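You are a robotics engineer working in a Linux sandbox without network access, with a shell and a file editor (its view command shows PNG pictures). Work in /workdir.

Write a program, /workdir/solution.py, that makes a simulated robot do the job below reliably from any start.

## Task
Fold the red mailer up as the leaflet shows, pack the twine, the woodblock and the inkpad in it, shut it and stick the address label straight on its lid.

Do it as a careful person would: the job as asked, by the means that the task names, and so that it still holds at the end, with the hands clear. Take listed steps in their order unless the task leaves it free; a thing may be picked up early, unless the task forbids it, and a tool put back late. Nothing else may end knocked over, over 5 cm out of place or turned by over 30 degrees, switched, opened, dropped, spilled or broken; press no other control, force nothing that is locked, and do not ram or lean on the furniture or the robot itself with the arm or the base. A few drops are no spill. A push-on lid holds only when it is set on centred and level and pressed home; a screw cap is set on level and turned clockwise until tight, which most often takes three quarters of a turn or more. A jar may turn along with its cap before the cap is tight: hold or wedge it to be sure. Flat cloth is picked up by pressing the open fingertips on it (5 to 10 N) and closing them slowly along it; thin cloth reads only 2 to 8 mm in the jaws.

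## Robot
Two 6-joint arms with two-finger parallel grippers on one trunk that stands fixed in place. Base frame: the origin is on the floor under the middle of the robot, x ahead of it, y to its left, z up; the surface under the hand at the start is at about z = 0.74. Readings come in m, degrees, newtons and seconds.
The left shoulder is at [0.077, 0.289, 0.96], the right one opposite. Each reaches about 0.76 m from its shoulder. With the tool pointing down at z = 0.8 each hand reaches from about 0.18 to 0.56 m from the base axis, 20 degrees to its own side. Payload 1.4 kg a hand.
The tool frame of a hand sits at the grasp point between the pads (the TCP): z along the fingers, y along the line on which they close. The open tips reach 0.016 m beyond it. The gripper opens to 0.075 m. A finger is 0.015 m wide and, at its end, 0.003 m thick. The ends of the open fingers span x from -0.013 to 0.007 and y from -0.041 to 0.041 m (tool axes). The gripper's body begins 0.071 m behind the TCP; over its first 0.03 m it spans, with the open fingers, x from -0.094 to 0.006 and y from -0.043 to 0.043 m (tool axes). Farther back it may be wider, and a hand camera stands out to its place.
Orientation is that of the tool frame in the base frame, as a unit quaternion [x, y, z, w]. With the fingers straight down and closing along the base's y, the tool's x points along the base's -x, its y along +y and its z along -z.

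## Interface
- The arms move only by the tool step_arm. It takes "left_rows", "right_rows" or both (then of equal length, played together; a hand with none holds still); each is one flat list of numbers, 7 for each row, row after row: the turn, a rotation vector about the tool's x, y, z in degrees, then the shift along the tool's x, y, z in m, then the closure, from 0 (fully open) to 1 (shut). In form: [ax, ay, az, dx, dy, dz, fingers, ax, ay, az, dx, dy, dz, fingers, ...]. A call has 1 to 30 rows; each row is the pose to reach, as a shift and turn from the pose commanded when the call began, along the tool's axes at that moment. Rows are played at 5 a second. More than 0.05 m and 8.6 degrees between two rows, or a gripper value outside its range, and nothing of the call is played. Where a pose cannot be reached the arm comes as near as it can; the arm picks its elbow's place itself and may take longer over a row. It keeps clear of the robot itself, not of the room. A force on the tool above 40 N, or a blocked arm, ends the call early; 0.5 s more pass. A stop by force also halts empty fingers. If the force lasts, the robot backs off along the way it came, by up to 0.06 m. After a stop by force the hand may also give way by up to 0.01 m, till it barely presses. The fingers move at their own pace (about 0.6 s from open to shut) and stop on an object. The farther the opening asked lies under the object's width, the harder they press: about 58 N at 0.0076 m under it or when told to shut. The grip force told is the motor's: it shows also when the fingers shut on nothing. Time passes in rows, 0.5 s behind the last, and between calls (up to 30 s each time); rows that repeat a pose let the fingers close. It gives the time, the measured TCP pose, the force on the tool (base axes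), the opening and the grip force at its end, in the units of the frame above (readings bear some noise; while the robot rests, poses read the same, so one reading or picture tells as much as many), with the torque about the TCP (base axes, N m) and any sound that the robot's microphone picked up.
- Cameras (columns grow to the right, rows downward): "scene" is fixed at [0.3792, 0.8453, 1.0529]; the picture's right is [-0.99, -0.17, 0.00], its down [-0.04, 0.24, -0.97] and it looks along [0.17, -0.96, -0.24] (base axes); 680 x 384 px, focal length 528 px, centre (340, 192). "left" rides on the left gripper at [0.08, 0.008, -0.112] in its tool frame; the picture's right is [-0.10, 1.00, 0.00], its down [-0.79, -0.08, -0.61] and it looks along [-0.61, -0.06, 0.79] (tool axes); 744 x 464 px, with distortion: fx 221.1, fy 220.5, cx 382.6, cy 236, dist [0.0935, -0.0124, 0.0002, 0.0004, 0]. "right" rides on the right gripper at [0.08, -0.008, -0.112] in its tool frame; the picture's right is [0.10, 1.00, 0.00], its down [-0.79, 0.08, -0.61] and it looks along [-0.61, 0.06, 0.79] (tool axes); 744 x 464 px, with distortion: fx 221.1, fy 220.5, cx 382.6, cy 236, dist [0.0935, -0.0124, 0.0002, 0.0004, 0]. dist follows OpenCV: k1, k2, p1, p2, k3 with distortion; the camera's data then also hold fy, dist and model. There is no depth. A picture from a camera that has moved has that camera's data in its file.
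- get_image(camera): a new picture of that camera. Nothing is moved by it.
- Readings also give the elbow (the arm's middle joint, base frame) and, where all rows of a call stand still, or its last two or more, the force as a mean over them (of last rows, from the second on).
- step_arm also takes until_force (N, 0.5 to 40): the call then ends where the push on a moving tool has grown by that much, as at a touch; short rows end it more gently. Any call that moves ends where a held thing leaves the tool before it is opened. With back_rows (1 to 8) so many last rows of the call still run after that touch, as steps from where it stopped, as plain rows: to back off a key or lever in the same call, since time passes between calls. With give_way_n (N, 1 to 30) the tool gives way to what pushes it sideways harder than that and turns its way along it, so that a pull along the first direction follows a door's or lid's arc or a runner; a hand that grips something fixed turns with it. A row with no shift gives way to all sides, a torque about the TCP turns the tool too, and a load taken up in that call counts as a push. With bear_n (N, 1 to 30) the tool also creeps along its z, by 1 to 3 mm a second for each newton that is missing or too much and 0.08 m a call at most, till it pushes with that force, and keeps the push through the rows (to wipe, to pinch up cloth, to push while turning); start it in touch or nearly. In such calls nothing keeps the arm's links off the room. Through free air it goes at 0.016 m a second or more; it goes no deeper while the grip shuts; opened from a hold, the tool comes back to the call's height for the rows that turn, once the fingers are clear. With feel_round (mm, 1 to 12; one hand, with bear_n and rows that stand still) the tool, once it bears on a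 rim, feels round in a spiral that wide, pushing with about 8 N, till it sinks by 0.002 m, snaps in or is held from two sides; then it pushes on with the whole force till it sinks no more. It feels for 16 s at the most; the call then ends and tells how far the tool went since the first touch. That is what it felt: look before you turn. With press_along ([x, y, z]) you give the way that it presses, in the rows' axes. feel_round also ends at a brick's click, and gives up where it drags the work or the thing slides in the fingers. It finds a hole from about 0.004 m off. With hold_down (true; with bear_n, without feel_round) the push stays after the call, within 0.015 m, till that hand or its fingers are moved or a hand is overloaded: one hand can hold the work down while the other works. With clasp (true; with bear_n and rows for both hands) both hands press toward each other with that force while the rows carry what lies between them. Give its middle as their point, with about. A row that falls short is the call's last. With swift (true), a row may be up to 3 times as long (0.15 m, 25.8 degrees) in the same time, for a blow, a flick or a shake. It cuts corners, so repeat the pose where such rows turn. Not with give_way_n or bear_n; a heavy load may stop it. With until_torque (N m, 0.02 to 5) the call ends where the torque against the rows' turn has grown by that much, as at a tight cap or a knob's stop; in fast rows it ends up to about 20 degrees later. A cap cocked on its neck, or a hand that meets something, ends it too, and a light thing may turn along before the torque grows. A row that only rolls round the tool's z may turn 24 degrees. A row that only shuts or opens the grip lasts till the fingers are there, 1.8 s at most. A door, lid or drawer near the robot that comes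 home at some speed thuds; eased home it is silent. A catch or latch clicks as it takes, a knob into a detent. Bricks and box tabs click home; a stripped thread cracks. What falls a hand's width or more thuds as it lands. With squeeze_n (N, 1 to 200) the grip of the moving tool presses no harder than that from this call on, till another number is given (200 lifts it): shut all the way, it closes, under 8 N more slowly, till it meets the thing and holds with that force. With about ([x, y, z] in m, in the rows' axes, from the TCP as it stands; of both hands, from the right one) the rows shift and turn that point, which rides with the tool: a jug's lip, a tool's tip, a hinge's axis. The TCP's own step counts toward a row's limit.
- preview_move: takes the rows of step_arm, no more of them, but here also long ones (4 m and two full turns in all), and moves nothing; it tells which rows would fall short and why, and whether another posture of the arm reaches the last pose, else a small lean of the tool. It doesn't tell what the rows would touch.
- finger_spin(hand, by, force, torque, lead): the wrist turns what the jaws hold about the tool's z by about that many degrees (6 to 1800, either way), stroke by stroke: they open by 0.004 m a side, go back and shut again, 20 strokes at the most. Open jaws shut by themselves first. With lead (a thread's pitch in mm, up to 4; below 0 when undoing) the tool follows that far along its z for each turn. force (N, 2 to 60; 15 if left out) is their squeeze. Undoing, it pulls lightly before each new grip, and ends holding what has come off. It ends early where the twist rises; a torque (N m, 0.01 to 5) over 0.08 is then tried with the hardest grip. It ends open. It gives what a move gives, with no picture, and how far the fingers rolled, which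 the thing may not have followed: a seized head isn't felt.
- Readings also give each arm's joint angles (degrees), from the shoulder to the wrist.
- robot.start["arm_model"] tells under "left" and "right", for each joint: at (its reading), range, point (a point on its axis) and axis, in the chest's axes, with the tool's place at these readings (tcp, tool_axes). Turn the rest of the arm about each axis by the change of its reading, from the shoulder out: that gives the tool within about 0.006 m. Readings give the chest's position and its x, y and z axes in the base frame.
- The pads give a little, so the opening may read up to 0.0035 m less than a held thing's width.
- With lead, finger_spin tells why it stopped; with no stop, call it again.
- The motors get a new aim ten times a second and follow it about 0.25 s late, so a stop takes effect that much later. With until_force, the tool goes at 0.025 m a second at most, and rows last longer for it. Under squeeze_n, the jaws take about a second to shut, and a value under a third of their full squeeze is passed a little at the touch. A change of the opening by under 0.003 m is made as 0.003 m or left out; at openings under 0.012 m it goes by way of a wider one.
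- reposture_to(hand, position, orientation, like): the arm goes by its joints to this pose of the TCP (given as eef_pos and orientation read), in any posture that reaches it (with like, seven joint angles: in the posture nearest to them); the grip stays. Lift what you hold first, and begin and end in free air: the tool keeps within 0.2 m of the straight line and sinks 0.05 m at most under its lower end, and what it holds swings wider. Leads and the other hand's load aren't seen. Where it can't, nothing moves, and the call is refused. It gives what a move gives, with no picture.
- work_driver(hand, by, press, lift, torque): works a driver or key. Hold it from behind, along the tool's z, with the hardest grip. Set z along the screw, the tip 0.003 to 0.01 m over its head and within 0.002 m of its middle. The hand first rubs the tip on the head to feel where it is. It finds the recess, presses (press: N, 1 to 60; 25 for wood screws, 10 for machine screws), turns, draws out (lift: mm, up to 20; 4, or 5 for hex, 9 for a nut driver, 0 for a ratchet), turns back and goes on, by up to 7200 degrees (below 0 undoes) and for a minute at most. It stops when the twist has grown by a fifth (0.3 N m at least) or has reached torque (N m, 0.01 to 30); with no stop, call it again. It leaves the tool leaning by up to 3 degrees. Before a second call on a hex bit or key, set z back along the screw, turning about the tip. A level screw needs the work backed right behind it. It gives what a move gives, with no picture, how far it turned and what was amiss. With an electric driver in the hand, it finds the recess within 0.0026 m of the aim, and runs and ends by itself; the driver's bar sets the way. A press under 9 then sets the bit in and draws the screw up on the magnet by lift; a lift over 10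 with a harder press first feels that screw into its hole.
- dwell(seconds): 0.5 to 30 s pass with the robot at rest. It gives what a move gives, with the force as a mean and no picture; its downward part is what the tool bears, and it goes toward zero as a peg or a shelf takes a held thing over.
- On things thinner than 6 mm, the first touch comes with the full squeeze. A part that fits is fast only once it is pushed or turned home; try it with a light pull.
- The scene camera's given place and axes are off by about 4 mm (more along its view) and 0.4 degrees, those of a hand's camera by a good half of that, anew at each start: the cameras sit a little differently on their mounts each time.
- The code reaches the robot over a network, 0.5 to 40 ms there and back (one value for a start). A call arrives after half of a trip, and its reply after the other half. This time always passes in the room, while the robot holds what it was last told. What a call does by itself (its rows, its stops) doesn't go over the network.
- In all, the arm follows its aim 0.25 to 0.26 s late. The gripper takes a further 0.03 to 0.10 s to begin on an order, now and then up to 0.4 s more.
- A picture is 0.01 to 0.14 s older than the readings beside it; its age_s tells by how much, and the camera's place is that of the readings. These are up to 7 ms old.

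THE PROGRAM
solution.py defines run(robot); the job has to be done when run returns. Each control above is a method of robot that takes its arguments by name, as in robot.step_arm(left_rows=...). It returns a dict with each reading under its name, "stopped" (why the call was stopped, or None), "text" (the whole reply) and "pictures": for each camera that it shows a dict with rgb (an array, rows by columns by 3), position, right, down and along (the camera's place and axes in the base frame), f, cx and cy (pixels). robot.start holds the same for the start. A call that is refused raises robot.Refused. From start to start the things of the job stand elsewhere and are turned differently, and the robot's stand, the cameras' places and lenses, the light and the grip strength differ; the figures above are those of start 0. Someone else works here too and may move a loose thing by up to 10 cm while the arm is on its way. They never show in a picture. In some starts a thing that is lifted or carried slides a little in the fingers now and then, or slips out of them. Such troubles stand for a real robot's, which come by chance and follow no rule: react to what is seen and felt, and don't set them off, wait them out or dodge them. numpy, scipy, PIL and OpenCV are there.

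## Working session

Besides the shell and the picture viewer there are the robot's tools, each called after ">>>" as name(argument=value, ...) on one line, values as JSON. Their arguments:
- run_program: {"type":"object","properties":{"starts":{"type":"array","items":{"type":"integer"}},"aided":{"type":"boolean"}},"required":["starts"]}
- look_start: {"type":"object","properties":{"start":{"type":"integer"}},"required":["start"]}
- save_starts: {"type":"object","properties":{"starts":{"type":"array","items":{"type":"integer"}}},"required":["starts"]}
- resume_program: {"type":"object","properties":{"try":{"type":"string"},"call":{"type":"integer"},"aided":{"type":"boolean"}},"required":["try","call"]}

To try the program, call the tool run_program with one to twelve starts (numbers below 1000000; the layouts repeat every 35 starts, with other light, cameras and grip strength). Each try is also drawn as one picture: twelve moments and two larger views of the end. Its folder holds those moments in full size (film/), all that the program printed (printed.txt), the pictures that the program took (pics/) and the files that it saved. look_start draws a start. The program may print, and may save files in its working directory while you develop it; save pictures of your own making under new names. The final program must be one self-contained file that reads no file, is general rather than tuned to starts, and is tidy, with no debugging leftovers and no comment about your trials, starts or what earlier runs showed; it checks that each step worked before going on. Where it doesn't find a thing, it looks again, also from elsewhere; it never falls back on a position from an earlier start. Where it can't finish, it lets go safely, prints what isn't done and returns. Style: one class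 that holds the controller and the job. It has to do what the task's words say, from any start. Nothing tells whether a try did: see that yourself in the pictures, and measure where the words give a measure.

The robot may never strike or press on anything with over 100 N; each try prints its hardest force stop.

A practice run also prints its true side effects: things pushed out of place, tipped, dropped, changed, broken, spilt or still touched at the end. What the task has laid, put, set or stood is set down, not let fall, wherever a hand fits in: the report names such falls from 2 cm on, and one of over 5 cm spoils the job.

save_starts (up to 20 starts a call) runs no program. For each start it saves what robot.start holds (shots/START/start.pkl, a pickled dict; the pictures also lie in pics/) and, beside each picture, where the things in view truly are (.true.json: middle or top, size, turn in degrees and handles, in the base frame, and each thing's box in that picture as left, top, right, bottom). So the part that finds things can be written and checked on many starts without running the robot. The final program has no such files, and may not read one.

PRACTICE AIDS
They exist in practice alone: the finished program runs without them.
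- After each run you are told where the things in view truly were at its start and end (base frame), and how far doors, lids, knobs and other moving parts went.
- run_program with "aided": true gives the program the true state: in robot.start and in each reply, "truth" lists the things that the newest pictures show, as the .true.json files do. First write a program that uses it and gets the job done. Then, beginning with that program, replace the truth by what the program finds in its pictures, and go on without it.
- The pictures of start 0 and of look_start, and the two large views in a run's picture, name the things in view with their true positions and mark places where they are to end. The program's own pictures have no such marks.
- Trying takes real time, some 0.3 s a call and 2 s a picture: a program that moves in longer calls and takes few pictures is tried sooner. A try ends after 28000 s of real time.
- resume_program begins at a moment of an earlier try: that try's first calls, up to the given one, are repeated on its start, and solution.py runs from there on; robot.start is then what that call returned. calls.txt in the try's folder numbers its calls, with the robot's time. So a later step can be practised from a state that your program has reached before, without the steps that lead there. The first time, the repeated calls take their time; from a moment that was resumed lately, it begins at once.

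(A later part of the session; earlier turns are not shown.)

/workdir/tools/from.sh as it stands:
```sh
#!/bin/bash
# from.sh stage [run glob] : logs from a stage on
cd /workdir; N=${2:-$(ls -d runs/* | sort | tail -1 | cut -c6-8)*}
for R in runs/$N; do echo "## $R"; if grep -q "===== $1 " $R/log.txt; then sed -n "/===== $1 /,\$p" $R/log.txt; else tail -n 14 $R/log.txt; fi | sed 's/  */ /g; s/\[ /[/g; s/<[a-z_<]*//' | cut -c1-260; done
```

```bash
cd /workdir && cat src/25_goods.py src/27_site.py
```

```text
    # ------------------------------------------------------------------ handling the goods

    def hold(self, place, turn, lean):
        """The fingertip pose that holds one of the goods at a place."""
        return placed(place, self.level(place) + 0.01) @ pose(R=hand_axes(turn, lean)) @ pose([0.002, 0, 0.005])

    def best_hold(self, name, place, lean, turns, spare):
        """The room that the best way to hold a thing at a place leaves, and its turn."""
        hand, gap, tips = self.porter[name], GOODS[name][0] + spare, [self.hold(place, turn, lean) for turn in turns]
        room = np.minimum(self.ease(hand, tips, gap, (name, "table", *self.flat_panels())),
                          self.ease(hand, [raised(tip, 0.04) for tip in tips], gap, (name, "table")))
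        return room.max(), turns[room.argmax()]

    def best_transfer(self, name, goal, headings):
        """The room that the best way to take a thing to a place leaves, with its turn, lean and last heading."""
        ways = []
        for lean in (20, 14, 26, 6, 34, -5, 45, 52):
            first, turn = self.best_hold(name, self.things[name], lean, GOODS[name][1], self.spare(name))
            last, heading = self.best_hold(name, goal, lean, headings, 0.007)
            ways.append((min(first, 0.012) + min(last, 0.012) - 0.005 * (lean > 40), first, turn, lean, heading))
        return max(ways, key=lambda way: way[0])[1:]

    def spare(self, name):
        """How much wider than a thing the fingers open to pick it up."""
        return 0.012 if self.in_mailer(self.things[name]) else 0.026

    def last_look(self, name):
        """Correct a thing's place by a picture from just above it. Returns whether it still lies there."""
        if self.in_mailer(self.things[name]):
            return True
        likeness, place = self.spot(self.view(self.porter[name]), name, self.things[name], 0.03)
        change = wrap(place[2] - self.things[name][2], GOODS[name][1][1]) * (name != "twine")
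        if likeness < 0.5 or abs(change) > 25 or norm((place - self.things[name])[:2]) > 0.014:
            return False
        self.things[name] = np.array([*place[:2], self.things[name][2] + change])
        return True

    def drag(self, name, toward):
        """Close the fingers anyhow on a thing that cannot be gripped squarely, and slide it toward a spot."""
        hand, place, gap = self.porter[name], self.things[name].copy(), min(GOODS[name][0] + 1.5 * self.spare(name), OPEN)
        way = np.array([*(toward[:2] - place[:2]), 0])
        shift = pose(way * min(1, 0.08 / norm(way)))
        out, ways = unit(place[:2] - arm_base(hand)[:2]), []
        for short in (0, 0.006, 0.012, 0.018):
            tips = [pose([*place[:2] - short * out + 0.00017 * lean * cos_sin(place[2] + turn),
                          self.level(place) + 0.006 + 0.0005 * abs(tilt)], hand_axes(place[2] + turn, lean, tilt))
                    for turn in range(0, 360, 15) for lean in (-15, 5, 20, 35, 44, 51, 56) for tilt in (-15, 0, 15)]
            ease = np.min([self.ease(hand, [T @ tip for tip in tips], gap, (name, "table", *self.flat_panels()))
                           for T in (pose(), pose(0.025 * UP), shift)], axis=0)
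            ways += [(min(room, 0.015) - 0.5 * (tip[2, 3] + short) - 0.005 * tip[2, 2], tip) for room, tip in zip(ease, tips)]
            self.note('drag', name, short, '%.3f' % ease.max())  # dev
            if ease.max() > 0.015:
                break
        tip = max(ways, key=lambda way: way[0])[1]
        self.go(hand, raised(tip, 0.025), gap)
        self.last_look(name)
        tip = pose([*(self.things[name] - place)[:2], 0]) @ tip
        self.move(hand, raised(tip, 0.025), raised(tip, 0.004), speed=0.1)
        self.settle(hand, tip)
        self.fingers(hand, 0.02)
        self.say('drag grip', hands=[hand])  # dev
        self.note('   tip', 1000 * (self.tip(hand)[:3, 3] - [*self.things[name][:2], TABLE]), 100 * tip[:3, 2], 100 * tip[:3, 1])  # dev
        self.move(hand, shift @ raised(self.aim(hand), 0.003), speed=0.08)
        self.move(hand, (None, gap), None, raised(self.aim(hand), 0.05), speed=0.12)
        self.things[name][:2] += shift[:2, 3]

    def pick_up(self, name, turn, lean):
        """Grip a thing, after a last look from just above it, and lift it. Returns whether it is in the hand."""
        hand, width = self.porter[name], GOODS[name][0]
        self.go(hand, raised(self.hold(self.things[name], turn, lean), 0.05), width + self.spare(name))
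        if not self.last_look(name):
            return False
        tip = self.hold(self.things[name], turn, lean)
        if not self.move(hand, raised(tip, 0.025), raised(tip, 0.004), speed=0.1):
            return False
        self.settle(hand, tip)
        self.fingers(hand, width - 0.011)
        self.say('gripped', hands=[hand])  # dev
        self.move(hand, raised(tip, 0.035), speed=0.1, carrying=True)
        self.say('lifted', hands=[hand])  # dev
        return self.holds(name)

    def holds(self, name):
        hand = self.porter[name]
        return abs(self.now[f"{hand}_finger_gap"] - GOODS[name][0]) < 0.008 and self.now[f"{hand}_grip_force"] > 8

    def put_down(self, name, tip):
        """Lower a thing to a pose and let go of it. Returns whether it was held all the way."""
        hand = self.porter[name]
        for height in (0.024, 0.008):
            if self.move(hand, self.ahead(hand, raised(tip, height)), speed=0.08, carrying=True) and height > 0.02:
                self.settle(hand, raised(tip, height))
        self.move(hand, self.ahead(hand, raised(tip, -0.002)), speed=0.04)
        held = self.holds(name)
        self.say('down', hands=[hand])  # dev
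        self.move(hand, (None, GOODS[name][0] + 0.007), None, raised(self.aim(hand), 0.06), speed=0.12)
        return held

    def transfer(self, name, turn, lean, goal):
        """Take a thing to a new place. goal: gives the fingertips' pose there from the present estimate."""
        height = 0.07 if self.seated and not self.in_mailer(self.things[name]) else 0.035
        hand, held = self.porter[name], self.pick_up(name, turn, lean)
        if held:
            way = self.route(hand, raised(goal(), height), GOODS[name][0], but=[name], load=(-0.012, 0.028))
            held = self.move(hand, *way, speed=0.2, carrying=True) or self.holds(name)
        if held:
            if self.seated:
                self.recheck(mm=2)
            self.move(hand, raised(goal(), height), carrying=True)
            held = self.put_down(name, goal())
        else:
            self.say('lost', hands=[hand])  # dev
            self.let_go(hand, GOODS[name][0] + 0.012, 0.02)
        self.things[name][:2] = self.tip(hand)[:2, 3]
        return held

    def handy_spot(self, name, room, hands):
        """The best spot for a thing within the reach of some hands, and the room there."""
        for other in GOODS:
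            if other != name:
                room = np.minimum(room, norm(MAP[..., :2] - self.things[other][:2], axis=-1) - 0.035)
        reach = np.max([norm((MAP - arm_base(hand))[..., :2], axis=-1) for hand in hands], axis=0)
        margins = [self.map["edge"] - 0.03, self.map["low"] - 0.08, MAP[..., 0] - 0.26, 0.66 - reach,
                   norm(MAP - feeder_block(self.things["label"])[0][:3, 3], axis=-1) - 0.17,
                   *(SIDE[hand] * MAP[..., 1] + 0.16 for hand in hands)]
        room = np.where(np.min(margins, axis=0) > 0, room, -1)
        merit = (room.clip(None, 0.052) - 0.03 * norm(MAP[..., :2] - self.things[name][:2], axis=-1)
                 - 0.15 * (np.abs(reach - 0.38) - 0.1).clip(0))
        best = np.unravel_index(merit.argmax(), merit.shape)
        return MAP[best], room[best]

    def set_aside(self, name, room, *others):
        """Move a thing to a spot that is handy, also for other hands.

        room: for each cell of the map, how far it is from where the thing must not be."""
        hand = self.porter[name]
        self.park(OTHER[hand])
        for _ in range(7):
            self.locate(name)
            goal = (*self.handy_spot(name, room, (hand, *others))[0][:2], 0)
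            ease, turn, lean, heading = self.best_transfer(name, goal, range(-90, 91, 30))
            self.note('aside', name, np.array(goal) * 1000, 'room %.3f ease %.3f' % (map_value(room, goal), ease), turn, lean, heading)  # dev
            if ease < 0.004:
                self.drag(name, np.array([0.4, 0.22 * SIDE[hand]]))
            elif self.transfer(name, turn, lean, lambda: self.hold(goal, heading, lean)):
                self.things[name][2] = heading - turn
                return
        raise Trouble(f"the {name} could not be moved")

    def pack(self, name):
        def slot():
            return place_of(self.box() @ pose(np.divide([*GOODS[name][2], 0], 1000)))

        def bring_near():
            beside = apply(inv(self.box()), MAP)
            self.set_aside(name, np.maximum(np.abs(beside[..., 0]) - 0.13, -beside[..., 1] - 0.1), LEFT)
            self.porter[name] = LEFT

        if self.porter[name] == RIGHT:
            bring_near()
        self.park(RIGHT)
        set_down = False
        for attempt in range(8):
            self.locate(name)
            self.recheck()
            ease, turn, lean, _ = self.best_transfer(name, slot(), [90])
            self.note('pack', name, 'ease %.3f' % ease, turn, lean)  # dev
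            clear_of_flaps = self.in_mailer(self.things[name], np.array([0.072, 0.055]) - GOODS[name][0] / 2)
            if clear_of_flaps and (set_down or ease < 0 or attempt > 4):
                return
            set_down = False
            if ease > (0 if self.in_mailer(self.things[name]) else 0.004):
                set_down = self.transfer(name, turn, lean, lambda: self.hold(slot(), 90, lean))
            elif self.in_mailer(self.things[name]):
                self.drag(name, slot())
            else:
                bring_near()
        raise Trouble(f"the {name} could not be packed")

    # ------------------------------------------------------------------ laying the blank ready

    def card_room(self, box, outline, shifts=np.zeros((1, 3))):
        """How far an outline of the mailer stays from fixed things, at a pose and shifted from it."""
        rim = apply(box, outline) + shifts[:, None]
        feeder = block_gap(np.concatenate([rim, 0 * rim[..., :1]], -1), *feeder_block(self.things["label"]))
        return np.minimum(feeder, map_value(self.map["low"], rim)).min(1)

    def site_balls(self, place, poses):
        return np.array([arm_balls(hand, self.at(*station, placed(place)), 0.02)
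                         for hand in HANDS for station in poses[hand]])

    def choose_site(self, usual, poses, outline, supports):
        """The place near the usual one that leaves the hands room for some poses and the mailer on the table."""
        best = -np.inf, None
        shifts = [np.array([x, y, yaw]) for x in np.arange(-0.12, 0.055, 0.01) for y in np.arange(-0.21, 0.22, 0.015)
                  for yaw in range(-35, 21, 5)]
        for cost, shift in sorted((np.sqrt(norm(shift * [0.2, 0.08, 0.0006]) * 0.01), tuple(shift)) for shift in shifts):
            if 0.025 - cost < best[0]:
                break
            place = np.add(usual, shift)
            box = placed(place)
            room = min(0.025, self.card_room(box, outline)[0],
                       map_value(self.map["edge"], apply(box, np.c_[supports, np.zeros(len(supports))] / 1000)).min())
            if room - cost > best[0]:
                room = min(room, *(gaps.min() for gaps in self.room_gaps(self.site_balls(place, poses)).values()))
            if room - cost > best[0]:
                room = min(room, *(0.002 * self.margin(hand, self.at(*station, box))
                                   for hand in HANDS for station in poses[hand]))
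            if room - cost > best[0]:
                best = room - cost, place
        self.note('site', best[1] * [1000, 1000, 1], '%.3f' % best[0])  # dev
        return best[1]

    def plan_slide(self, goal):
        """Poses of the flat blank, in small steps to a place, that keep it on the table and off other things."""
        start = place_of(self.box())
        first, last = (apply(placed(place), HUB) for place in (start, goal))
        shifts, short = ground_grid((0, 0), 0.12, 0.015, 0).reshape(-1, 3), wrap(goal[2] - start[2])
        goods = np.array([placed(self.things[name])[:3, 3] for name in GOODS])
        plans = []
        for turn in [short] + [short - 360 * np.sign(short)] * int(abs(short) > 140):
            count = int(max(abs(turn) / 10, norm(last - first) / 0.03)) + 1
            path, merits, shift = [], [], np.zeros(3)
            for i in range(1, count + 1):
                hub = first + (last - first) * i / count
                box = placed([*hub[:2], start[2] + turn * i / count], TABLE + CARD / 2) @ pose(-HUB)
                room = np.min([self.card_room(box, FLAT, shifts), map_value(self.map["edge"], hub + shifts) - 0.06,
                               0.1 - np.abs(hub[0] + shifts[:, 0] - 0.42)], axis=0)
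                merit = (room.clip(None, 0.025) + 0.15 * blank_gap(box, goods - shifts[:, None]).clip(-0.02, 0.045).sum(1)
                         - 0.03 * norm(shifts, axis=1) - 0.04 * norm(shifts - shift, axis=1)
                         - (norm(shifts, axis=1) > 0.04 * (count - i) + 1e-6))
                shift = shifts[merit.argmax()]
                path.append(pose(shift) @ box)
                merits.append(merit.max())
            plans.append((min(merits) + np.mean(merits) - 0.0001 * abs(turn), path))
        return max(plans, key=lambda plan: plan[0])[1]

    def slide(self, path, spots):
        """Bear on two spots of the mailer and slide it along as many of some poses as both hands can follow."""
        path = [self.box(), *path]

        def bearing(hand, point):
            out = (point - arm_base(hand))[:2]
            lean = np.interp(norm(out), (0.25, 0.34, 0.49, 0.6), (-3, 9, 11, 36))
            return pose(point, rot(np.cross([*unit(out), 0], UP), lean) @ hand_axes(-15 * SIDE[hand], 0, -8 * SIDE[hand]))

        tracks = {hand: [] for hand in HANDS}
        for hand in HANDS:
            for spot in spots:
                track = []
                for box in path[:8]:
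                    tip = bearing(hand, apply(box, np.divide(spot, 1000)))
                    balls, out = arm_balls(hand, tip, 0), (tip[:3, 3] - arm_base(hand))[:2]
                    digs_in = track and norm(out) > 0.515 and unit(out) @ unit((tip - track[-1][0])[:2, 3] + 1e-6) > 0.3
                    if (digs_in or map_value(self.map["edge"], tip[:3, 3]) < 0.025 or self.margin(hand, tip) < 10
                            or min(gaps.min() for gaps in self.room_gaps(balls).values()) < 0.015):
                        break
                    track.append((tip, balls))
                tracks[hand].append(track)
        best = 0, None
        for left in tracks[LEFT]:
            for right in tracks[RIGHT]:
                pairs = []
                for (a, own), (b, other) in zip(left, right):
                    if a[1, 3] - b[1, 3] < 0.08 or ball_gap(own, other).min() < 0.035:
                        break
                    pairs.append((a, b))
                if len(pairs) > 1:
                    a, b = (tip[:3, 3] for tip in pairs[0])
                    merit = (len(pairs) - 1) * min(norm(a - b), 0.26) - 0.1 * abs(a[0] + b[0] - 0.8)
                    best = max(best, (merit + 1, pairs), key=lambda entry: entry[0])
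        if best[1] is None:
            raise Trouble("the hands cannot both reach the mailer")
        strokes = {}
        for hand, tips in zip(HANDS, zip(*best[1])):
            if ball_gap(arm_balls(hand, tips[0], 0), arm_balls(OTHER[hand], self.tip(OTHER[hand]), 0)).min() < 0.04:
                self.park(OTHER[hand])
            self.go(hand, raised(tips[0], 0.015))
            strokes[hand] = [raised(tips[0], -0.002), self.pushing(hand, tips[0], -9 * UP), None]
            strokes[hand] += [self.pushing(hand, b, 5 * unit(b[:3, 3] - a[:3, 3] + 1e-6) - 9 * UP)
                              for a, b in zip(tips, tips[1:])]
        self.play(strokes, speed=0.08, in_step=True)
        self.say('slid', hands=HANDS)  # dev
        self.lift(*HANDS, height=0.06)
        self.box_moved(10, 4, place_of(path[len(best[1]) - 1]))
        self.look_anew()

    def look_anew(self):
        """Look with all cameras; a blank that is still flat is sought all over the table."""
        if not self.seated:
            share, place = find_blank([self.view(camera) for camera in (*HANDS, "scene")])
            self.box_moved(8, 4, place if share > 0.5 else None)
        self.look(*HANDS, "scene")

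    def lies_at(self, place, slack=1.0):
        miss = place_of(self.box()) - place
        return np.hypot(*miss[:2]) < 0.012 * slack and abs(wrap(miss[2])) < 4 * slack

    def lay_ready(self):
        """Choose where to fold, clear the goods out of the way and slide the blank there."""
        self.sites = {name: self.choose_site(*site) for name, site in SITES.items()}
        boxes = [placed(place) for place in self.sites.values()]
        boxes = [blend(a, b, t) for a, b in zip(boxes, boxes[1:-1]) for t in np.linspace(0, 1, 7)]
        flaps = [norm((np.abs(apply(inv(box), MAP)[..., :2]) - [0.212, 0.06]).clip(0), axis=-1) for box in boxes]
        balls = np.concatenate([self.site_balls(self.sites[name], site[1]) for name, site in SITES.items()]).reshape(-1, 4)
        low = [norm(MAP[..., :2] - (x, y), axis=-1) - r for x, y, z, r in balls if z - r < TABLE + 0.026]
        room = np.min([blank_gap(box, MAP) for box in self.plan_slide(self.sites["walls"])] + flaps + low, axis=0)
        for name in sorted(GOODS, key=lambda name: map_value(room, self.things[name])):
            if map_value(room, self.things[name]) < 0.036:
                free = np.minimum(room, blank_gap(self.box(), MAP))
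                if self.handy_spot(name, free, [LEFT])[1] < min(0.025, self.handy_spot(name, free, [RIGHT])[1]):
                    self.porter[name] = RIGHT
                self.set_aside(name, free)
        self.park(*HANDS)
        self.look_anew()
        for attempt in range(14):
            if self.lies_at(self.sites["walls"], max(1, attempt / 7)):
                return
            self.slide(self.plan_slide(self.sites["walls"]), BLANK_SPOTS)
        raise Trouble("the blank would not slide into place")
```

```bash
cd /workdir && cat src/20_survey.py; bash tools/from.sh 10 086_start122 | cut -c1-230; ls runs | tail -30
```

```text
    # ------------------------------------------------------------------ finding things

    def watch(self, hand, spot, distance=0.15):
        """Take a picture of a spot with a hand's camera, from where the mailer does not hide it."""
        tips = [pose(spot, hand_axes(heading, lean)) @ pose([-0.02, 0, -distance])
                for heading in range(-150, 151, 30) for lean in (-15, 0, 20, 40, 55)]
        frames, now = panel_frames(self.box(), self.angles()), inv(self.tip(hand))
        eyes = [apply(tip, camera_mount(hand)[:3, 3] - TIP) for tip in tips]
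        patch = ground_grid(spot, 0.025, 0.025, spot[2])
        cost = [0.00004 * norm(turn_of(now @ tip)) - 0.02 * unit(eye - spot)[2]
                + 0.05 * (first_hit(frames, eye, patch)[1] < 0.9).mean() for tip, eye in zip(tips, eyes)]
        self.go(hand, tips[np.argmax(self.ease(hand, tips, OPEN).clip(None, 0.02) * 3 - cost)], OPEN)
        return self.view(hand)

    def flat_panels(self):
        return [name for name in PANELS if all(abs(self.angles()[crease]) < 3 for crease in lineage(name))]

    def level(self, place):
        """The height of what a thing at a place lies on."""
        local = apply(inv(self.box()), [*place[:2], TABLE])
        return TABLE + CARD * any(beyond_outline(PANELS[name][3], local) < 0 for name in self.flat_panels())

    def in_mailer(self, place, half=(0.088, 0.057)):
        local = apply(inv(self.box()), [*place[:2], TABLE])
        return bool(self.seated) and (np.abs(local[:2]) < half).all()

    def spot(self, view, name, centre, half):
        """A thing's likeness and place in a picture. Finds off the table, or of another thing, are passed over."""
        view, ground = dict(view, rgb=view["rgb"].copy()), (self.level(centre), self.in_mailer(centre))
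        for _ in GOODS:
            likeness, place = find_thing(view, name, np.array(centre), half, *ground)
            self.seen(name, likeness, place)  # dev
            rivals = [1 if self.in_mailer(place) and norm((self.things[other] - place)[:2]) < 0.012
                      else find_thing(view, other, place, 0.012, *ground)[0] for other in GOODS if other != name]
            if map_value(self.map["edge"], place) > -0.06 and likeness > max(rivals):
                return likeness, place
            patch = project(view, apply(placed(place, TABLE + 0.02), np.c_[oval(54, 54), np.zeros(18)]))
            paint(view["rgb"], np.nan_to_num(patch), RED)
        return 0.0, place

    def locate(self, name):
        """Look for a thing where it was last seen, and then all over its side of the table."""
        hand, z = self.porter[name], TABLE + THINGS[name][0]
        spots = [(0.45, -0.38), (0.28, -0.5), (0.6, -0.4), (0.12, -0.62)]
        if hand == LEFT:
            spots = [self.box()[:2, 3], (0.45, 0.2), (0.3, 0.15), (0.62, 0.2), (0.3, -0.05), (0.58, 0.0)]
        for spot in [self.things[name][:2], *spots]:
            last = self.things[name]
            for distance, half in ((0.16, 0.17), (0.12, 0.06)):
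                try:
                    likeness, place = self.spot(self.watch(hand, [*spot, z], distance), name, spot, half)
                except Trouble:
                    break
                if likeness < 0.42:
                    break
                expected = half < 0.1 and norm((place - last)[:2]) < 0.03
                if norm(place[:2] - spot) < 0.04 and likeness > (0.58 if expected else 0.72):
                    self.things[name] = place
                    return
                spot, last = place[:2], place if likeness > 0.72 else last
        raise Trouble(f"the {name} is not to be seen")

    def survey(self):
        """Find the blank, gauge both arms against its outline, and map the table with what lies on it."""
        views = [self.view(camera, picture) for camera, picture in self.robot.start["pictures"].items()]
        self.box_moved(15, 5, (0.42, 0, 0))
        self.park(*HANDS)
        views += [self.view(camera) for camera in (*HANDS, "scene")]
        share, place = find_blank(views[-3:])
        if share < 0.4:
            views = [self.watch(hand, [0.42, 0.1 * SIDE[hand], TABLE], 0.22) for hand in HANDS]
            share, place = find_blank(views)
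        if share < 0.4:
            raise Trouble("the flat mailer is not to be seen")
        self.box_moved(15, 5, place)
        self.fit(views[-3:], 32)
        middle = np.array([0.385, np.clip(place[1], -0.08, 0.06), TABLE])
        for hand in HANDS:
            for x, y, z, heading, lean, tilt in GAUGING:
                side = SIDE[hand]
                self.move(hand, pose(middle + [x, side * y, z], hand_axes(side * heading, lean, side * tilt)), None)
                views.append(self.view(hand))
                self.fit(views[-1:], 20)
            self.park(hand)
        self.say('gauged')  # dev
        for view in views:
            view["pose"] = self.camera_pose(view, self.x)
        for name, centre in (*((name, (0.47, 0.15)) for name in GOODS), ("label", (0.38, -0.42))):
            finds = [find_thing(view, name, np.array(centre), 0.33) for view in views[:6]
                     if view["camera"] != OTHER[self.porter[name]]]
            support = [sum(max(likeness - 0.5, 0) for likeness, other in finds if np.hypot(*(other - place)[:2]) < 0.025)
                       for _, place in finds]
            self.things[name] = finds[np.argmax(support)][1]
            self.seen(name, max(support), self.things[name])  # dev
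            if max(support) < 0.55:
                self.locate(name)
        feeder = feeder_block(self.things["label"])[0]
        known = (blank_gap(self.box(), MAP) < 0.02) | (norm(MAP - feeder[:3, 3], axis=-1) < 0.15)
        for name in GOODS:
            known |= norm(MAP[..., :2] - self.things[name][:2], axis=-1) < 0.05
        self.map = map_table(views, np.array([self.box()[:2, 3], *(self.things[name][:2] for name in GOODS)]), known)
        self.show_map(views)  # dev
## runs/086_start122
[621] ===== 10 fold the wings real 980
[634] grip: back 90 lid -10 |box [432 -15 -105 0] |r [54 76 127] F[-1 2 1] g2.2/51
[642] look#139 fold_wing err [-7 -2 -0] Lwing -1/0
[646] folded: lid 6 Lwing 140 |box [425 -15 -104 0] |l [-57 41 126] F[-3 -1 -1] g32.2/1 |r [54 41 126] F[3 2 6] g2.2/51
[648] pinch: Lwing 172 |l [-56 43 126] F[-0 -2 1] g4.5/32
[652] look#141 fold_wing err [-6 -1 -0] Rwing -7/-0
[656] folded: Rwing 135 |box [429 -21 -101 0] |l [-56 45 125] F[-2 4 6] g4.5/32 |r [59 43 128] F[1 0 0] g32.2/1
[659] pinch: Rwing 172 |r [57 46 127] F[2 -1 0] g4.8/51
[667] look#143 fold_wings err [-6 -2 0] Rwing 104/102
[670] lowered: back 91 lid 53 Rwing 102 |box [433 -22 -100 0] |l [-57 -2 95] F[-0 -0 6] g4.5/32
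[677] ===== 11 shut the lid real 1074
[677] grip [-57 -2 70] [-2 2 1]
[682] over: lid 55 tuck 116 |box [447 -20 -91 0] |l [-57 -1 93] F[-2 5 3] g4.5/32 |r [4 -28 83] F[3 -6 -1] g0.0/39
[684] tuck: tuck 104 |l [-58 0 94] F[-0 -1 1] g4.5/32 |r [3 -36 84] F[5 -4 2] g0.0/40
[685] lower: lid 61 |l [-58 -3 86] F[-2 1 5] g4.5/31 |r [1 -38 72] F[5 -2 2] g0.0/40
[686] lower: |l [-58 -3 85] F[0 2 11] g5.0/35 |r [-1 -39 68] F[3 -3 4] g0.0/40
[687] lower: tuck 102 |box [450 -18 -90 1] |l [-58 -2 85] F[-3 1 16] g6.4/41 |r [-2 -39 65] F[3 -4 5] g0.0/39
[688] off: front 86 back 90 lid 64 tuck 97 |box [446 -21 -93 4] 
[692] look#147 tuck_in err [-7 -2 -1] 
[696] wall: |box [443 -20 -92 0] |l [-58 -10 84] F[-1 3 13] g5.9/39 |r [86 -8 58] F[-0 1 15] g0.0/39
[699] out: Lwing 103 |l [-113 -31 91] F[-0 1 -2] g11.8/0 |r [85 -8 58] F[-0 1 14] g0.0/39
[700] look#149 tuck_in err [-5 -1 -0] tuck 97/64 Lwing 172/103
[710] pressed: tuck -14 |box [484 42 -95 4] |r [14 -19 73] F[11 -3 27] g0.0/40
[711] look#151 tuck_in err [-6 -1 -1] tuck 90/6
[711] rather [0 -44 63 762 1396]
[721] pressed: front 89 lid 89 tuck -50 |box [490 46 -103 8] |r [13 -28 66] F[4 -0 16] g0.0/40
[722] look#153 tuck_in err [-6 -1 0] lid 90/58 tuck 90/-6
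[722] rather [0 -6 128 877 524]
[732] pressed: tuck -57 |box [485 29 -114 0] |r [16 -29 59] F[1 -0 7] g0.0/39
[734] look#155 tuck_in err [-6 -1 -0] lid 89/58 tuck 90/-9
[734] rather [0 2 204 1279 1323]
[734] EXC Trouble('the lid would not stay shut') ['experiment: j.seated=bool(j.seated); j.chain()', 'tuck_in: raise Trouble("the lid would not stay shut")']
[734] END real 1166: front 89 lid 58 tuck -9 Lfe 90 Ltop 85 Lwing 103 Rfe 90 Router 90 Rtop 82 Rinner 98 Rwing 102 |box [476 17 -124 0] 
 rel twi [24 26 12] 111 t0 woo [-37 -1 12] -95 t0 ink [28 -28 12] -89 t0 add [376 197 75] 6 t0
083_start64
083_start65
083_start66
083_start67
083_start69
083_start74
083_start77
084_start62
085_start105
085_start106
085_start107
085_start110
085_start111
085_start113
085_start114
085_start117
085_start118
085_start119
085_start120
085_start138
086_start114
086_start121
086_start122
086_start126
086_start127
086_start128
086_start129
086_start131
086_start138
086_start173
```

```bash
cd /workdir && for r in runs/08[3-6]_*; do echo -n "$(basename $r) "; awk '/===== 11/{f=1} f&&/(over|tuck|lower|off):/{print} /===== 12/{f=0}' $r/log.txt 2>/dev/null | sed -E 's/^\[[0-9]+\] //; s/\|box \[[^]]*\]//; s/ g0.0\/[0-9]+//' | sed -n '1,2p;5p' | sed -E 's/\|l \[-?[0-9]+ /l[/; s/\|r \[-?[0-9]+ /r[/' | tr '\n' ' ' | cut -c1-260; echo; done
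```

```text
083_start54 over: lid 55 tuck 116   l[1 93] F[-1 5 4] g4.1/53 r[-28 86] F[3 -6 1] tuck: tuck 108   l[3 93] F[0 2 2] g4.1/54 r[-34 85] F[3 -5 3] lower: lid 75   l[-5 71] F[-1 2 1] g4.1/54 r[-39 55] F[3 -3 5] 

083_start62 
083_start63 over: lid 56 tuck 116   l[2 92] F[-0 5 2] g4.2/54 r[-29 87] F[-0 -4 -1] tuck: tuck 110   l[4 93] F[0 -0 1] g4.2/54 r[-34 86] F[3 -5 2] lower: lid 74 tuck 101   l[-4 72] F[-1 1 4] g4.2/54 r[-42 53] F[0 -1 2] 

083_start64 over: lid 56 tuck 116   l[3 93] F[-1 7 2] g4.6/60 r[-28 87] F[2 -6 1] tuck: tuck 113   l[4 93] F[-0 2 3] g4.6/60 r[-31 84] F[4 -3 2] lower: lid 74   l[-3 71] F[0 0 4] g4.6/60 r[-39 53] F[1 -3 3] 

083_start65 over: lid 56 tuck 116   l[0 93] F[-1 6 2] g4.5/50 r[-28 86] F[0 -7 1] tuck: tuck 110   l[2 94] F[1 1 0] g4.5/50 r[-32 85] F[4 -4 2] lower: lid 75 tuck 101   l[-6 71] F[0 0 2] g4.2/50 r[-40 52] F[1 -0 2] 

083_start66 over: lid 55 tuck 116   l[2 93] F[1 7 2] g4.1/57 r[-30 87] F[3 -7 -0] tuck: tuck 114   l[4 93] F[1 2 2] g4.1/57 r[-32 85] F[3 -4 2] lower: lid 74 tuck 102   l[-3 71] F[0 2 3] g4.1/57 r[-41 52] F[3 -3 2] 

083_start67 over: lid 56 tuck 116   l[0 94] F[-0 4 4] g4.3/50 r[-27 88] F[3 -6 -0] tuck: tuck 106   l[2 94] F[0 1 2] g4.3/50 r[-34 87] F[4 -5 2] lower: lid 75 tuck 101   l[-6 71] F[1 3 1] g4.3/50 r[-40 53] F[1 -0 2] 

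083_start69 over: lid 55 tuck 116   l[0 94] F[-0 6 3] g3.8/51 r[-29 88] F[2 -7 1] tuck: tuck 108   l[2 94] F[-1 1 1] g3.8/51 r[-34 86] F[3 -5 3] lower: lid 74 tuck 102   l[-6 72] F[1 2 3] g3.8/50 r[-42 53] F[1 -1 2] 

083_start74 over: lid 54 tuck 116   l[1 93] F[0 6 2] g3.9/53 r[-29 86] F[2 -7 -0] tuck: tuck 108   l[3 94] F[1 0 1] g3.9/53 r[-34 87] F[2 -4 2] lower: lid 74 tuck 102   l[-4 71] F[0 1 2] g3.9/53 r[-41 55] F[-1 -1 1] 

083_start77 over: lid 56 tuck 116   l[0 93] F[-1 5 4] g4.3/51 r[-28 88] F[3 -7 0] tuck: tuck 110   l[3 94] F[0 -1 2] g4.3/51 r[-32 86] F[3 -5 3] lower: lid 75 tuck 101   l[-6 71] F[0 -0 3] g4.3/51 r[-40 52] F[-1 -1 2] 

084_start62 
085_start105 over: lid 56 tuck 116   l[-1 94] F[-1 6 3] g4.0/58 r[-30 85] F[2 -7 1] tuck: tuck 110   l[1 94] F[1 2 2] g4.0/58 r[-34 85] F[3 -5 1] lower: lid 74 tuck 102   l[-6 71] F[1 0 5] g4.0/58 r[-40 52] F[0 -1 2] 

085_start106 over: lid 55 tuck 116   l[1 93] F[-0 5 5] g4.3/55 r[-29 86] F[3 -7 1] tuck: tuck 108   l[3 94] F[-1 -0 3] g4.3/54 r[-35 86] F[4 -4 2] lower: lid 74 tuck 101   l[-5 71] F[-1 2 3] g4.3/53 r[-41 53] F[1 -2 0] 

085_start107 over: lid 56 tuck 116   l[1 92] F[-0 4 3] g4.2/50 r[-28 86] F[2 -6 -1] tuck: tuck 109   l[4 93] F[-0 2 -0] g4.2/51 r[-32 85] F[3 -4 2] lower: lid 75   l[-5 70] F[-3 -1 7] g4.2/50 r[-38 55] F[3 -3 6] 

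085_start110 over: lid 55 tuck 116   l[1 93] F[-0 7 2] g4.2/58 r[-27 86] F[3 -6 0] tuck: tuck 109   l[3 93] F[1 3 1] g4.2/58 r[-31 86] F[4 -5 3] lower: lid 74 tuck 101   l[-4 71] F[1 2 1] g4.2/58 r[-39 51] F[3 -2 3] 

085_start111 over: lid 55 tuck 116   l[-0 94] F[-1 4 3] g4.5/50 r[-29 86] F[2 -7 0] tuck: tuck 110   l[1 94] F[1 1 1] g4.5/51 r[-33 86] F[2 -4 4] lower: lid 75 tuck 101   l[-6 71] F[-1 1 4] g4.5/52 r[-40 51] F[1 -1 2] 

085_start113 over: lid 55 tuck 116   l[1 94] F[-0 5 3] g4.4/51 r[-27 86] F[2 -7 -1] tuck: tuck 107   l[3 94] F[-0 -1 3] g4.4/50 r[-33 85] F[3 -4 1] lower: lid 74 tuck 102   l[-5 71] F[0 1 4] g4.2/51 r[-38 55] F[2 -2 4] 

085_start114 
085_start117 over: lid 56 tuck 116   l[1 92] F[-0 5 4] g4.5/50 r[-27 87] F[2 -6 -0] tuck: tuck 109   l[2 93] F[-1 1 2] g4.5/50 r[-33 85] F[4 -4 3] lower: lid 74 tuck 101   l[-6 71] F[-1 -1 4] g4.5/50 r[-41 52] F[-1 -1 2] 

085_start118 over: lid 55 tuck 116   l[0 94] F[-0 7 3] g4.0/56 r[-28 86] F[3 -7 -0] tuck: tuck 110   l[3 94] F[-0 0 2] g4.0/56 r[-33 84] F[3 -4 1] lower: lid 74 tuck 102   l[-6 71] F[-1 2 4] g4.0/56 r[-39 54] F[1 -4 5] 

085_start119 over: lid 56 tuck 116   l[1 92] F[1 6 1] g4.2/57 r[-28 86] F[-1 -5 0] tuck: tuck 112   l[3 93] F[-0 2 1] g4.2/57 r[-31 84] F[4 -5 5] lower: lid 75 tuck 102   l[-5 70] F[-1 1 4] g4.2/57 r[-39 51] F[4 -4 4] 

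085_start120 over: lid 55 tuck 116   l[2 92] F[1 7 1] g4.2/58 r[-28 90] F[2 -7 0] tuck: tuck 112   l[3 93] F[1 2 1] g4.2/58 r[-32 86] F[2 -4 2] lower: lid 74 tuck 102   l[-5 71] F[-3 -1 6] g4.2/58 r[-41 52] F[2 -1 2] 

085_start138 
086_start114 
086_start121 over: lid 55 tuck 116   l[1 93] F[-0 5 3] g3.8/54 r[-27 87] F[2 -6 -1] tuck: tuck 108   l[3 94] F[1 2 -0] g3.8/53 r[-33 86] F[3 -4 2] lower: lid 74 tuck 102   l[-6 71] F[0 1 2] g3.8/53 r[-39 55] F[1 -4 6] 

086_start122 over: lid 55 tuck 116   l[-1 93] F[-2 5 3] g4.5/32 r[-28 83] F[3 -6 -1] tuck: tuck 104   l[0 94] F[-0 -1 1] g4.5/32 r[-36 84] F[5 -4 2] lower: tuck 102   l[-2 85] F[-3 1 16] g6.4/41 r[-39 65] F[3 -4 5] 

086_start126 over: lid 55 tuck 116   l[2 93] F[-1 6 2] g4.1/58 r[-27 87] F[2 -6 1] tuck: tuck 110   l[4 93] F[1 1 1] g4.1/58 r[-31 85] F[1 -2 4] lower: lid 74 tuck 101   l[-4 71] F[1 2 2] g4.1/58 r[-40 50] F[-1 -1 3] 

086_start127 over: lid 56 tuck 116   l[2 93] F[1 5 3] g3.9/54 r[-27 86] F[0 -7 -0] tuck: tuck 110   l[3 93] F[1 -0 1] g3.9/54 r[-31 85] F[3 -5 3] lower: lid 74 tuck 101   l[-4 71] F[-0 2 3] g3.9/54 r[-40 53] F[-0 -2 2] 

086_start128 over: lid 56 tuck 116   l[2 92] F[1 6 3] g4.3/59 r[-28 87] F[2 -6 0] tuck: tuck 112   l[4 93] F[2 3 0] g4.3/59 r[-32 85] F[3 -4 2] lower: lid 74 tuck 102   l[-4 71] F[-0 0 3] g4.3/59 r[-40 51] F[0 -2 2] 

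086_start129 
086_start131 over: lid 56 tuck 116   l[2 93] F[0 6 1] g4.4/53 r[-29 86] F[-0 -6 -0] tuck: tuck 110   l[3 93] F[0 3 1] g4.4/53 r[-33 86] F[3 -4 2] lower: lid 75 tuck 101   l[-4 71] F[-0 4 3] g4.4/53 r[-41 52] F[1 -2 3] 

086_start138 over: lid 55 tuck 116   l[1 93] F[0 5 4] g4.3/51 r[-28 88] F[1 -8 -1] tuck: tuck 111   l[3 93] F[1 0 2] g4.3/51 r[-33 86] F[0 -4 4] lower: lid 75 tuck 101   l[-5 72] F[-1 2 5] g4.3/51 r[-40 53] F[1 -1 1] 

086_start173 over: lid 56 tuck 116   l[0 93] F[-0 6 3] g4.3/51 r[-28 86] F[2 -6 0] tuck: tuck 107   l[2 93] F[1 0 -0] g4.3/51 r[-35 85] F[2 -4 3] lower: lid 74   l[-6 72] F[-0 0 4] g3.9/51 r[-40 56] F[2 -4 6] 
```

```bash
cd /workdir && sed -n 1,75p src/01_model.py
```

```text
CARD = 0.003


def mailer_panels():
    """The flat blank in mm (x to the right, y toward the lid): parent, a point on the crease, its axis, outline."""
    def both(half):
        return half + [(-x, y) for x, y in half[::-1]]

    ear = [(85, 59), (135, 60), (137.1, 63), (137.1, 96.5), (112.5, 110.4), (85, 112.2)]
    panels = {
        "base": (None, (0, 0), (1, 0), both([(88, -56.5), (88, 56.5)])),
        "front": ("base", (0, -56.5), (-1, 0), both([(85, -114), (85, -56.5)])),
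        "back": ("base", (0, 56.5), (1, 0), both([(85, 56.5), (85, 114)])),
        "lid": ("back", (0, 114), (1, 0), both([(77, 114), (77, 224)])),
        "tuck": ("lid", (0, 224), (1, 0), both([(72, 224), (72, 255), (69.5, 265), (62, 272.3), (52, 275)])),
    }
    sided = {
        "front ear": ("front", 84.8, [(x, -y) for x, y in ear[::-1]]),
        "back ear": ("back", 84.8, ear),
        "outer": ("base", 88.2, [(88, -57.8), (146.2, -57.8), (146.2, 57.8), (88, 57.8)]),
        "top": ("{} outer", 146.2, [(146.2, -53.5), (153, -53.5), (153, 53.5), (146.2, 53.5)]),
        "inner": ("{} top", 153, [(153, -53.5), (209, -50.5), (209, 50.5), (153, 53.5)]),
        "wing": ("lid", 77, [(77, 116.5), (90, 121), (100, 128.2), (110, 139.2), (118, 150.5), (125.9, 164.5),
                             (125.9, 200.5), (77, 217.5)]),
    }
    for side, s in (("left", -1), ("right", 1)):
        for name, (parent, x, outline) in sided.items():
            panels[f"{side} {name}"] = (parent.format(side), (s * x, 0), (0, -s),
                                        [(s * u, v) for u, v in outline[::s]])
    return {name: (parent, np.array([*at, 0]) / 1000, np.array([*axis, 0.0]), np.array(outline) / 1000)
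            for name, (parent, at, axis, outline) in panels.items()}


PANELS = mailer_panels()
CREASES = list(PANELS)[1:]


def lineage(name):
    """A panel and the panels that carry it, without the base."""
    return [] if name == "base" else [name] + lineage(PANELS[name][0])


def panel_frames(box, angles):
    """For each panel, the pose that takes flat blank coordinates to the room."""
    frames = {"base": box}
    for name in CREASES:
        parent, at, axis, _ = PANELS[name]
        R = rot(axis, angles.get(name, 0.0))
        frames[name] = frames[parent] @ pose(at - R @ at, R)
    return frames


def outline_normals(outline):
    step = np.roll(outline, -1, 0) - outline
    return unit(np.c_[step[:, 1], -step[:, 0]])


def beyond_outline(outline, points):
    """How far plane points lie outside a convex outline (below 0: inside)."""
    normals = outline_normals(outline)
    return (points[..., :2] @ normals.T - (outline * normals).sum(1)).max(-1)


def panel_gap(balls, name, frame):
    local = apply(inv(frame), balls[..., :3])
    return np.hypot(beyond_outline(PANELS[name][3], local).clip(0), local[..., 2]) - balls[..., 3] - CARD / 2


def blank_gap(box, points):
    """How far points lie outside the flat blank, seen from above."""
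    local = apply(inv(box), points)
    return np.min([beyond_outline(panel[3], local) for panel in PANELS.values()], axis=0)


def edge_samples(spacing=0.005):
```

```bash
cd /workdir && grep -n -E " (64[5-9])\.[0-9]" runs/086_start122/calls.txt | cut -c1-330; for r in runs/08[3-6]_*; do awk '/===== 11/{f=1} f&&/(tuck|lower):/{match($0,/\|l \[[^]]*\]/); split(substr($0,RSTART+4,RLENGTH-5),a," "); printf "%s ", a[3]} /===== 12/{f=0}' $r/log.txt; echo -n "| "; done; echo; grep -h -o -E "\|l [^|]*g[0-9.]+/[0-9]+" runs/086_start122/log.txt | grep -o -E "g[0-9.]+/[0-9]+" | tr '\n' ' '
```

```text
419:419 646.1 s step_arm
420:420 647.1 s step_arm
421:421 648.4 s step_arm
93 84 77 71 | | 93 83 77 72 | 93 84 77 71 | 94 84 77 71 | 93 84 77 71 | 94 84 78 71 | 94 84 78 72 | 94 84 78 71 | 94 84 77 71 | | 94 84 78 71 | 94 84 77 71 | 93 83 77 70 | 93 83 77 71 | 94 84 77 71 | 94 84 77 71 | | 93 84 77 71 | 94 85 78 71 | 93 83 77 70 | 93 83 77 71 | | | 94 84 77 71 | 94 86 85 85 | 93 83 77 71 | 93 83 77 71 | 93 84 77 71 | | 93 84 78 71 | 93 85 78 72 | 93 84 78 72 | 
g35.0/51 g35.0/51 g35.0/51 g45.4/48 g45.4/48 g45.4/48 g33.0/51 g33.0/51 g33.0/51 g0.0/29 g0.0/29 g0.0/29 g0.0/29 g63.3/2 g61.3/11 g59.9/13 g57.7/10 g55.4/8 g51.5/6 g75.0/0 g28.3/0 g28.3/0 g2.0/51 g2.2/51 g0.0/39 g0.0/40 g0.0/39 g2.2/51 g0.0/37 g0.0/38 g0.0/37 g44.5/0 g54.3/0 g26.9/1 g13.7/31 g9.2/8 g9.2/8 g0.0/36 g45.4/49 g45.4/48 g45.4/49 g35.6/51 g35.6/51 g35.6/52 g33.3/49 g33.3/50 g33.3/50 g32.2/1 g4.5/32 g4.5/32 g4.5/32 g4.5/32 g4.5/32 g4.5/31 g5.0/35 g6.4/41 g5.9/39 g11.8/0 
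```

```bash
cd /workdir && grep -H -E "(grip|pinch|pinched):" runs/0[78]*/log.txt | grep -o -E "g[0-9.]+/[0-9]+" | awk -F/ '{print int($2/5)*5}' | sort -n | uniq -c; grep -H -E "(grip|pinch|pinched):" runs/0[78]*/log.txt | grep -E "g[0-9.]+/([0-9]|[1-3][0-9]|4[0-2])$" | grep -v drag | cut -c1-170 | head -20
```

```text
      7 0
      2 5
      7 10
      4 15
      1 30
      1 35
      3 45
    233 50
    145 55
     11 60
runs/073_start16/log.txt:[629] pinch: Lwing 172   |l [-56 44 126] F[-1 -4 1] g5.1/14
runs/073_start23/log.txt:[648] pinch: Ltop 81 Lwing 172   |l [-57 45 125] F[-1 -3 0] g5.2/15
runs/073_start24/log.txt:[638] pinch: Rwing 172   |r [57 45 127] F[1 -2 1] g4.8/36
runs/073_start4/log.txt:[628] pinch: Lwing 172   |l [-58 43 126] F[-3 2 -0] g5.0/15
runs/082_start39/log.txt:[600] pinch: Lwing 172   |l [-57 46 127] F[0 -4 0] g4.7/15
runs/083_start63/log.txt:[631] pinch: Lwing 172 |box [424 -4 -100 0]  |l [-57 45 126] F[-1 -0 -1] g5.1/14
runs/083_start69/log.txt:[617] pinch: Lwing 172   |l [-57 43 126] F[-1 -3 0] g4.6/14
runs/085_start105/log.txt:[617] pinch: Lwing 172   |l [-58 43 127] F[-1 -4 1] g5.0/11
runs/085_start107/log.txt:[729] pinch: Lwing 172   |l [-57 43 126] F[-1 -2 1] g5.0/14
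runs/085_start113/log.txt:[664] pinch: Lwing 172   |l [-58 43 127] F[-1 -3 0] g4.9/12
runs/085_start119/log.txt:[617] pinch: Lwing 172   |l [-56 43 127] F[1 -4 0] g5.1/14
runs/086_start122/log.txt:[648] pinch: Lwing 172   |l [-56 43 126] F[-0 -2 1] g4.5/32
runs/086_start126/log.txt:[620] pinch: Lwing 172   |l [-58 45 126] F[-1 -1 1] g4.9/16
```

```bash
cd /workdir && bash tools/from.sh 7 086_start114 | cut -c1-200 | head -60; grep -h site runs/086_start129/log.txt; bash tools/from.sh 4 086_start129 | cut -c1-200 | head -36
```

```text
## runs/086_start114
[478] ===== 7 pack the twine real 813
[487] seen twine 0.90 [724 184] err [-9 -4] 0 z749 tilt0
[487] pack twine ease 0.013 320 52
[491] seen twine 0.89 [726 184] err [-7 -4] 0 z749 tilt0
[495] gripped: back 89 |box [446 16 -100 0] |l [-214 257 4] F[0 -4 2] g45.6/56
[496] lifted: |l [-214 256 36] F[-1 10 -3] g45.6/56
[515] look#106 transfer err [-7 -3 0] 
[520] down: |l [20 29 7] F[-1 -3 1] g45.6/56
[525] seen twine 0.94 [465 -9] err [-3 0] 0 z752 tilt0
[525] pack twine ease 0.012 340 45
[529] ===== 8 pack the woodblock real 879
[532] seen woodblock 0.79 [598 172] err [-6 -0] -1 z749 tilt0
[532] pack woodblock ease -0.008 0 26
[536] seen woodblock 0.79 [599 171] err [-5 -1] -1 z749 tilt0
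[536] aside woodblock [475 195 0] room 0.054 ease -0.009 0 26 -60
[536] drag woodblock 0 0.020
[542] seen woodblock 0.50 [634 188] err [30 16] 31 z749 tilt0
[546] drag grip: |l [-174 136 5] F[-0 2 1] g54.0/59
[546] tip [3 -6 7] [30 -49 -82] [86 52 0]
[554] seen woodblock 0.77 [518 188] err [-8 -3] -1 z749 tilt0
[554] aside woodblock [475 195 0] room 0.054 ease 0.013 0 6 60
[563] seen woodblock 0.63 [518 189] err [-8 -2] 1 z749 tilt0
[567] gripped: lid -14 Lwing 2 |box [400 -25 -94 0] |l [-184 48 4] F[-1 1 2] g35.0/59
[568] lifted: |l [-183 48 36] F[-1 -7 1] g35.0/59
[570] look#118 transfer err [99 17 -21] 
[576] down: |l [-172 -109 4] F[0 -0 6] g35.0/59
[580] seen woodblock 0.42 [543 259] err [61 61] -31 z749 tilt0
[580] seen woodblock 0.14 [363 274] err [-119 76] -59 z749 tilt0
[580] seen woodblock 0.85 [475 197] err [-7 -1] 0 z749 tilt0
[580] look#121 pack err [99 17 -21] 
[580] pack woodblock ease 0.046 0 20
[586] seen woodblock 0.67 [475 195] err [-7 -3] 1 z749 tilt0
[590] gripped: |l [-173 -109 4] F[0 1 2] g35.0/59
[591] lifted: |l [-173 -109 37] F[-1 -0 -2] g35.0/59
 !![599] heard: thud put_down
[601] down: |box [262 -58 -85 1] |l [-30 -2 4] F[2 2 1] g35.0/59
[605] seen woodblock 0.38 [555 -163] err [161 -170] -41 z749 tilt0
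[607] seen woodblock 0.38 [556 -193] err [162 -200] -41 z749 tilt0
[610] seen woodblock 0.41 [367 263] err [-27 256] -86 z749 tilt0
[610] seen woodblock 0.25 [366 212] err [-28 205] -86 z749 tilt0
[610] seen woodblock 0.50 [542 258] err [148 250] 30 z749 tilt0
[615] seen woodblock 0.42 [177 174] err [-217 167] -2 z749 tilt0
[615] seen woodblock 0.43 [363 57] err [-31 50] 4 z749 tilt0
[624] seen woodblock 0.33 [362 54] err [-32 47] -85 z749 tilt0
[632] seen woodblock 0.58 [670 288] err [276 280] 2 z749 tilt0
[634] seen woodblock 0.57 [664 291] err [270 284] 2 z749 tilt0
[641] seen woodblock 0.77 [386 6] err [-8 -1] 1 z749 tilt0
[643] seen woodblock 0.21 [384 4] err [-10 -3] 2 z749 tilt0
[652] seen woodblock 0.45 [402 4] err [8 -3] 4 z749 tilt0
[652] seen woodblock 0.38 [426 -42] err [32 -49] -46 z749 tilt0
[652] EXC Trouble('the woodblock is not to be seen') ['>: *[(f"pack the {name}", lambda name=name: self.pack(name)) fo', 'pack: self.locate(name)', 'locate: raise Trouble(f"the {name} is not to be see
[652] END real 1092: |box [264 -52 -84 0] 
 rel twi [17 -33 -685] 33 t40 woo [-45 135 9] 80 t0 ink [-279 312 9] 23 t0 add [406 136 75] -45 t0
[68] site [430 -15 6] 0.007
[68] site [440 210 -80] 0.012
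[68] site [440 -25 -100] 0.022
[68] site [420 -15 -105] 0.022
## runs/086_start129
[317] ===== 4 square both walls real 500
[329] held: front 150 back 152 lid -34 tuck 1 Lbe -39 Rfe -33 Rbe -39 |l [20 18 18] F[3 13 21] g0.0/44 |r [18 -13 18] F[1 -8 16] g0.0/39
[331] look#89 square_walls err [-6 2 -0] front 87/86 back 85/82 lid -19/-15
[334] ===== 5 fold the right side real 529
[359] grip: front 92 back 81 Lfe -13 Lbe -16 Rfe -13 |l [-49 -56 25] F[-1 1 1] g2.2/58
[382] ear: front 90 back 71 Rbe 160 |box [445 210 -80 0] |r [52 50 25] F[1 -2 1] g0.0/40
[388] look#95 fold_ear err [-5 2 0] back 72/71 Rbe 91/89
[400] ear: Rfe 164 Rbe 89 |r [50 -40 31] F[-1 2 1] g0.0/39
[404] look#97 fold_ear err [-5 1 -0] front 90/90 Rfe 92/91
[404] REACH right [47 77 14 73 100 35] -46.232168482122226 grip_card
[408] REACH right [47 82 14 67 100 34] -46.46649790786223 grip_card
[412] grip: Rfe 91 |r [84 29 33] F[-0 -1 1] g2.1/57
[414] upright: back 81 Rbe 91 |r [83 22 26] F[-2 2 5] g2.1/57
 !![415] right hand out of reach, : row 1 (row 1: the arm can't take that pose from this posture; short by 0.0 m and 3.0 degrees) straighten_back
[416] free: Rbe 89 
[423] tipped: front 69 Louter 6 Rbe 19 |box [428 144 -109 10] 
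[426] under: front 88 Louter 1 Rbe 34 |box [420 157 -103 3] |r [182 -15 41] F[-8 3 -2] g2.2/57
[428] r90: front 92 Rbe 48 |box [437 192 -83 1] |r [109 0 95] F[3 -5 1] g45.1/0
[428] rather [0 6892]
[431] look#103 roll_side err [32 2 -15] Rbe 90/48
[437] tipped: Lbe -2 Louter 3 |box [441 202 -82 6] 
[439] under: Lbe -6 Louter 1 Router 13 Rtop 8 Rinner 7 |box [443 205 -81 1] |r [194 -25 28] F[0 3 -2] g0.0/39
[442] r90: front 90 Rbe 83 Router 81 Rtop 6 Rinner 5 |box [447 206 -80 1] |r [110 -1 91] F[6 -4 1] g44.5/0
[442] rather [0 -5945]
[444] r180: back 49 Rfe 110 Rbe 106 Router 91 Rtop 51 Rinner 21 |r [67 4 65] F[9 -5 11] g56.9/0
[445] REACH right [52 81 14 66 115 55] -12.862249681340721 roll_side
[446] REACH right [52 82 14 66 116 55] -15.059218151396559 roll_side
[447] REACH right [52 78 24 60 116 55] -2.094973393469589 roll_side
[448] r246: back 51 Rfe 133 Rbe 108 Rtop 37 Rinner 48 |r [59 7 53] F[3 -8 31] g29.1/0
[449] squeezed: Rfe 116 Rbe 110 Rtop 49 Rinner 34 |box [450 207 -80 1] |r [57 11 53] F[0 -7 29] g9.0/5
 !![450] stopped in row 3 (right hand): the force on the tool passed its limit at 46 N ; seat
[452] stroked: front 88 Rfe 98 Rbe 104 Rtop 45 Rinner 32 |box [453 208 -80 1] |r [51 16 71] F[9 -5 4] g8.0/0
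[456] squeezed: back 53 Rfe 105 Rtop 38 Rinner 44 |r [58 15 54] F[1 -6 29] g9.2/6
 !![457] stopped in row 3 (right hand): the force on the tool passed its limit at 42 N ; seat
[458] stroked: Rfe 100 Rtop 43 Rinner 38 |box [458 209 -79 1] |r [50 22 70] F[-2 1 4] g7.9/0
```

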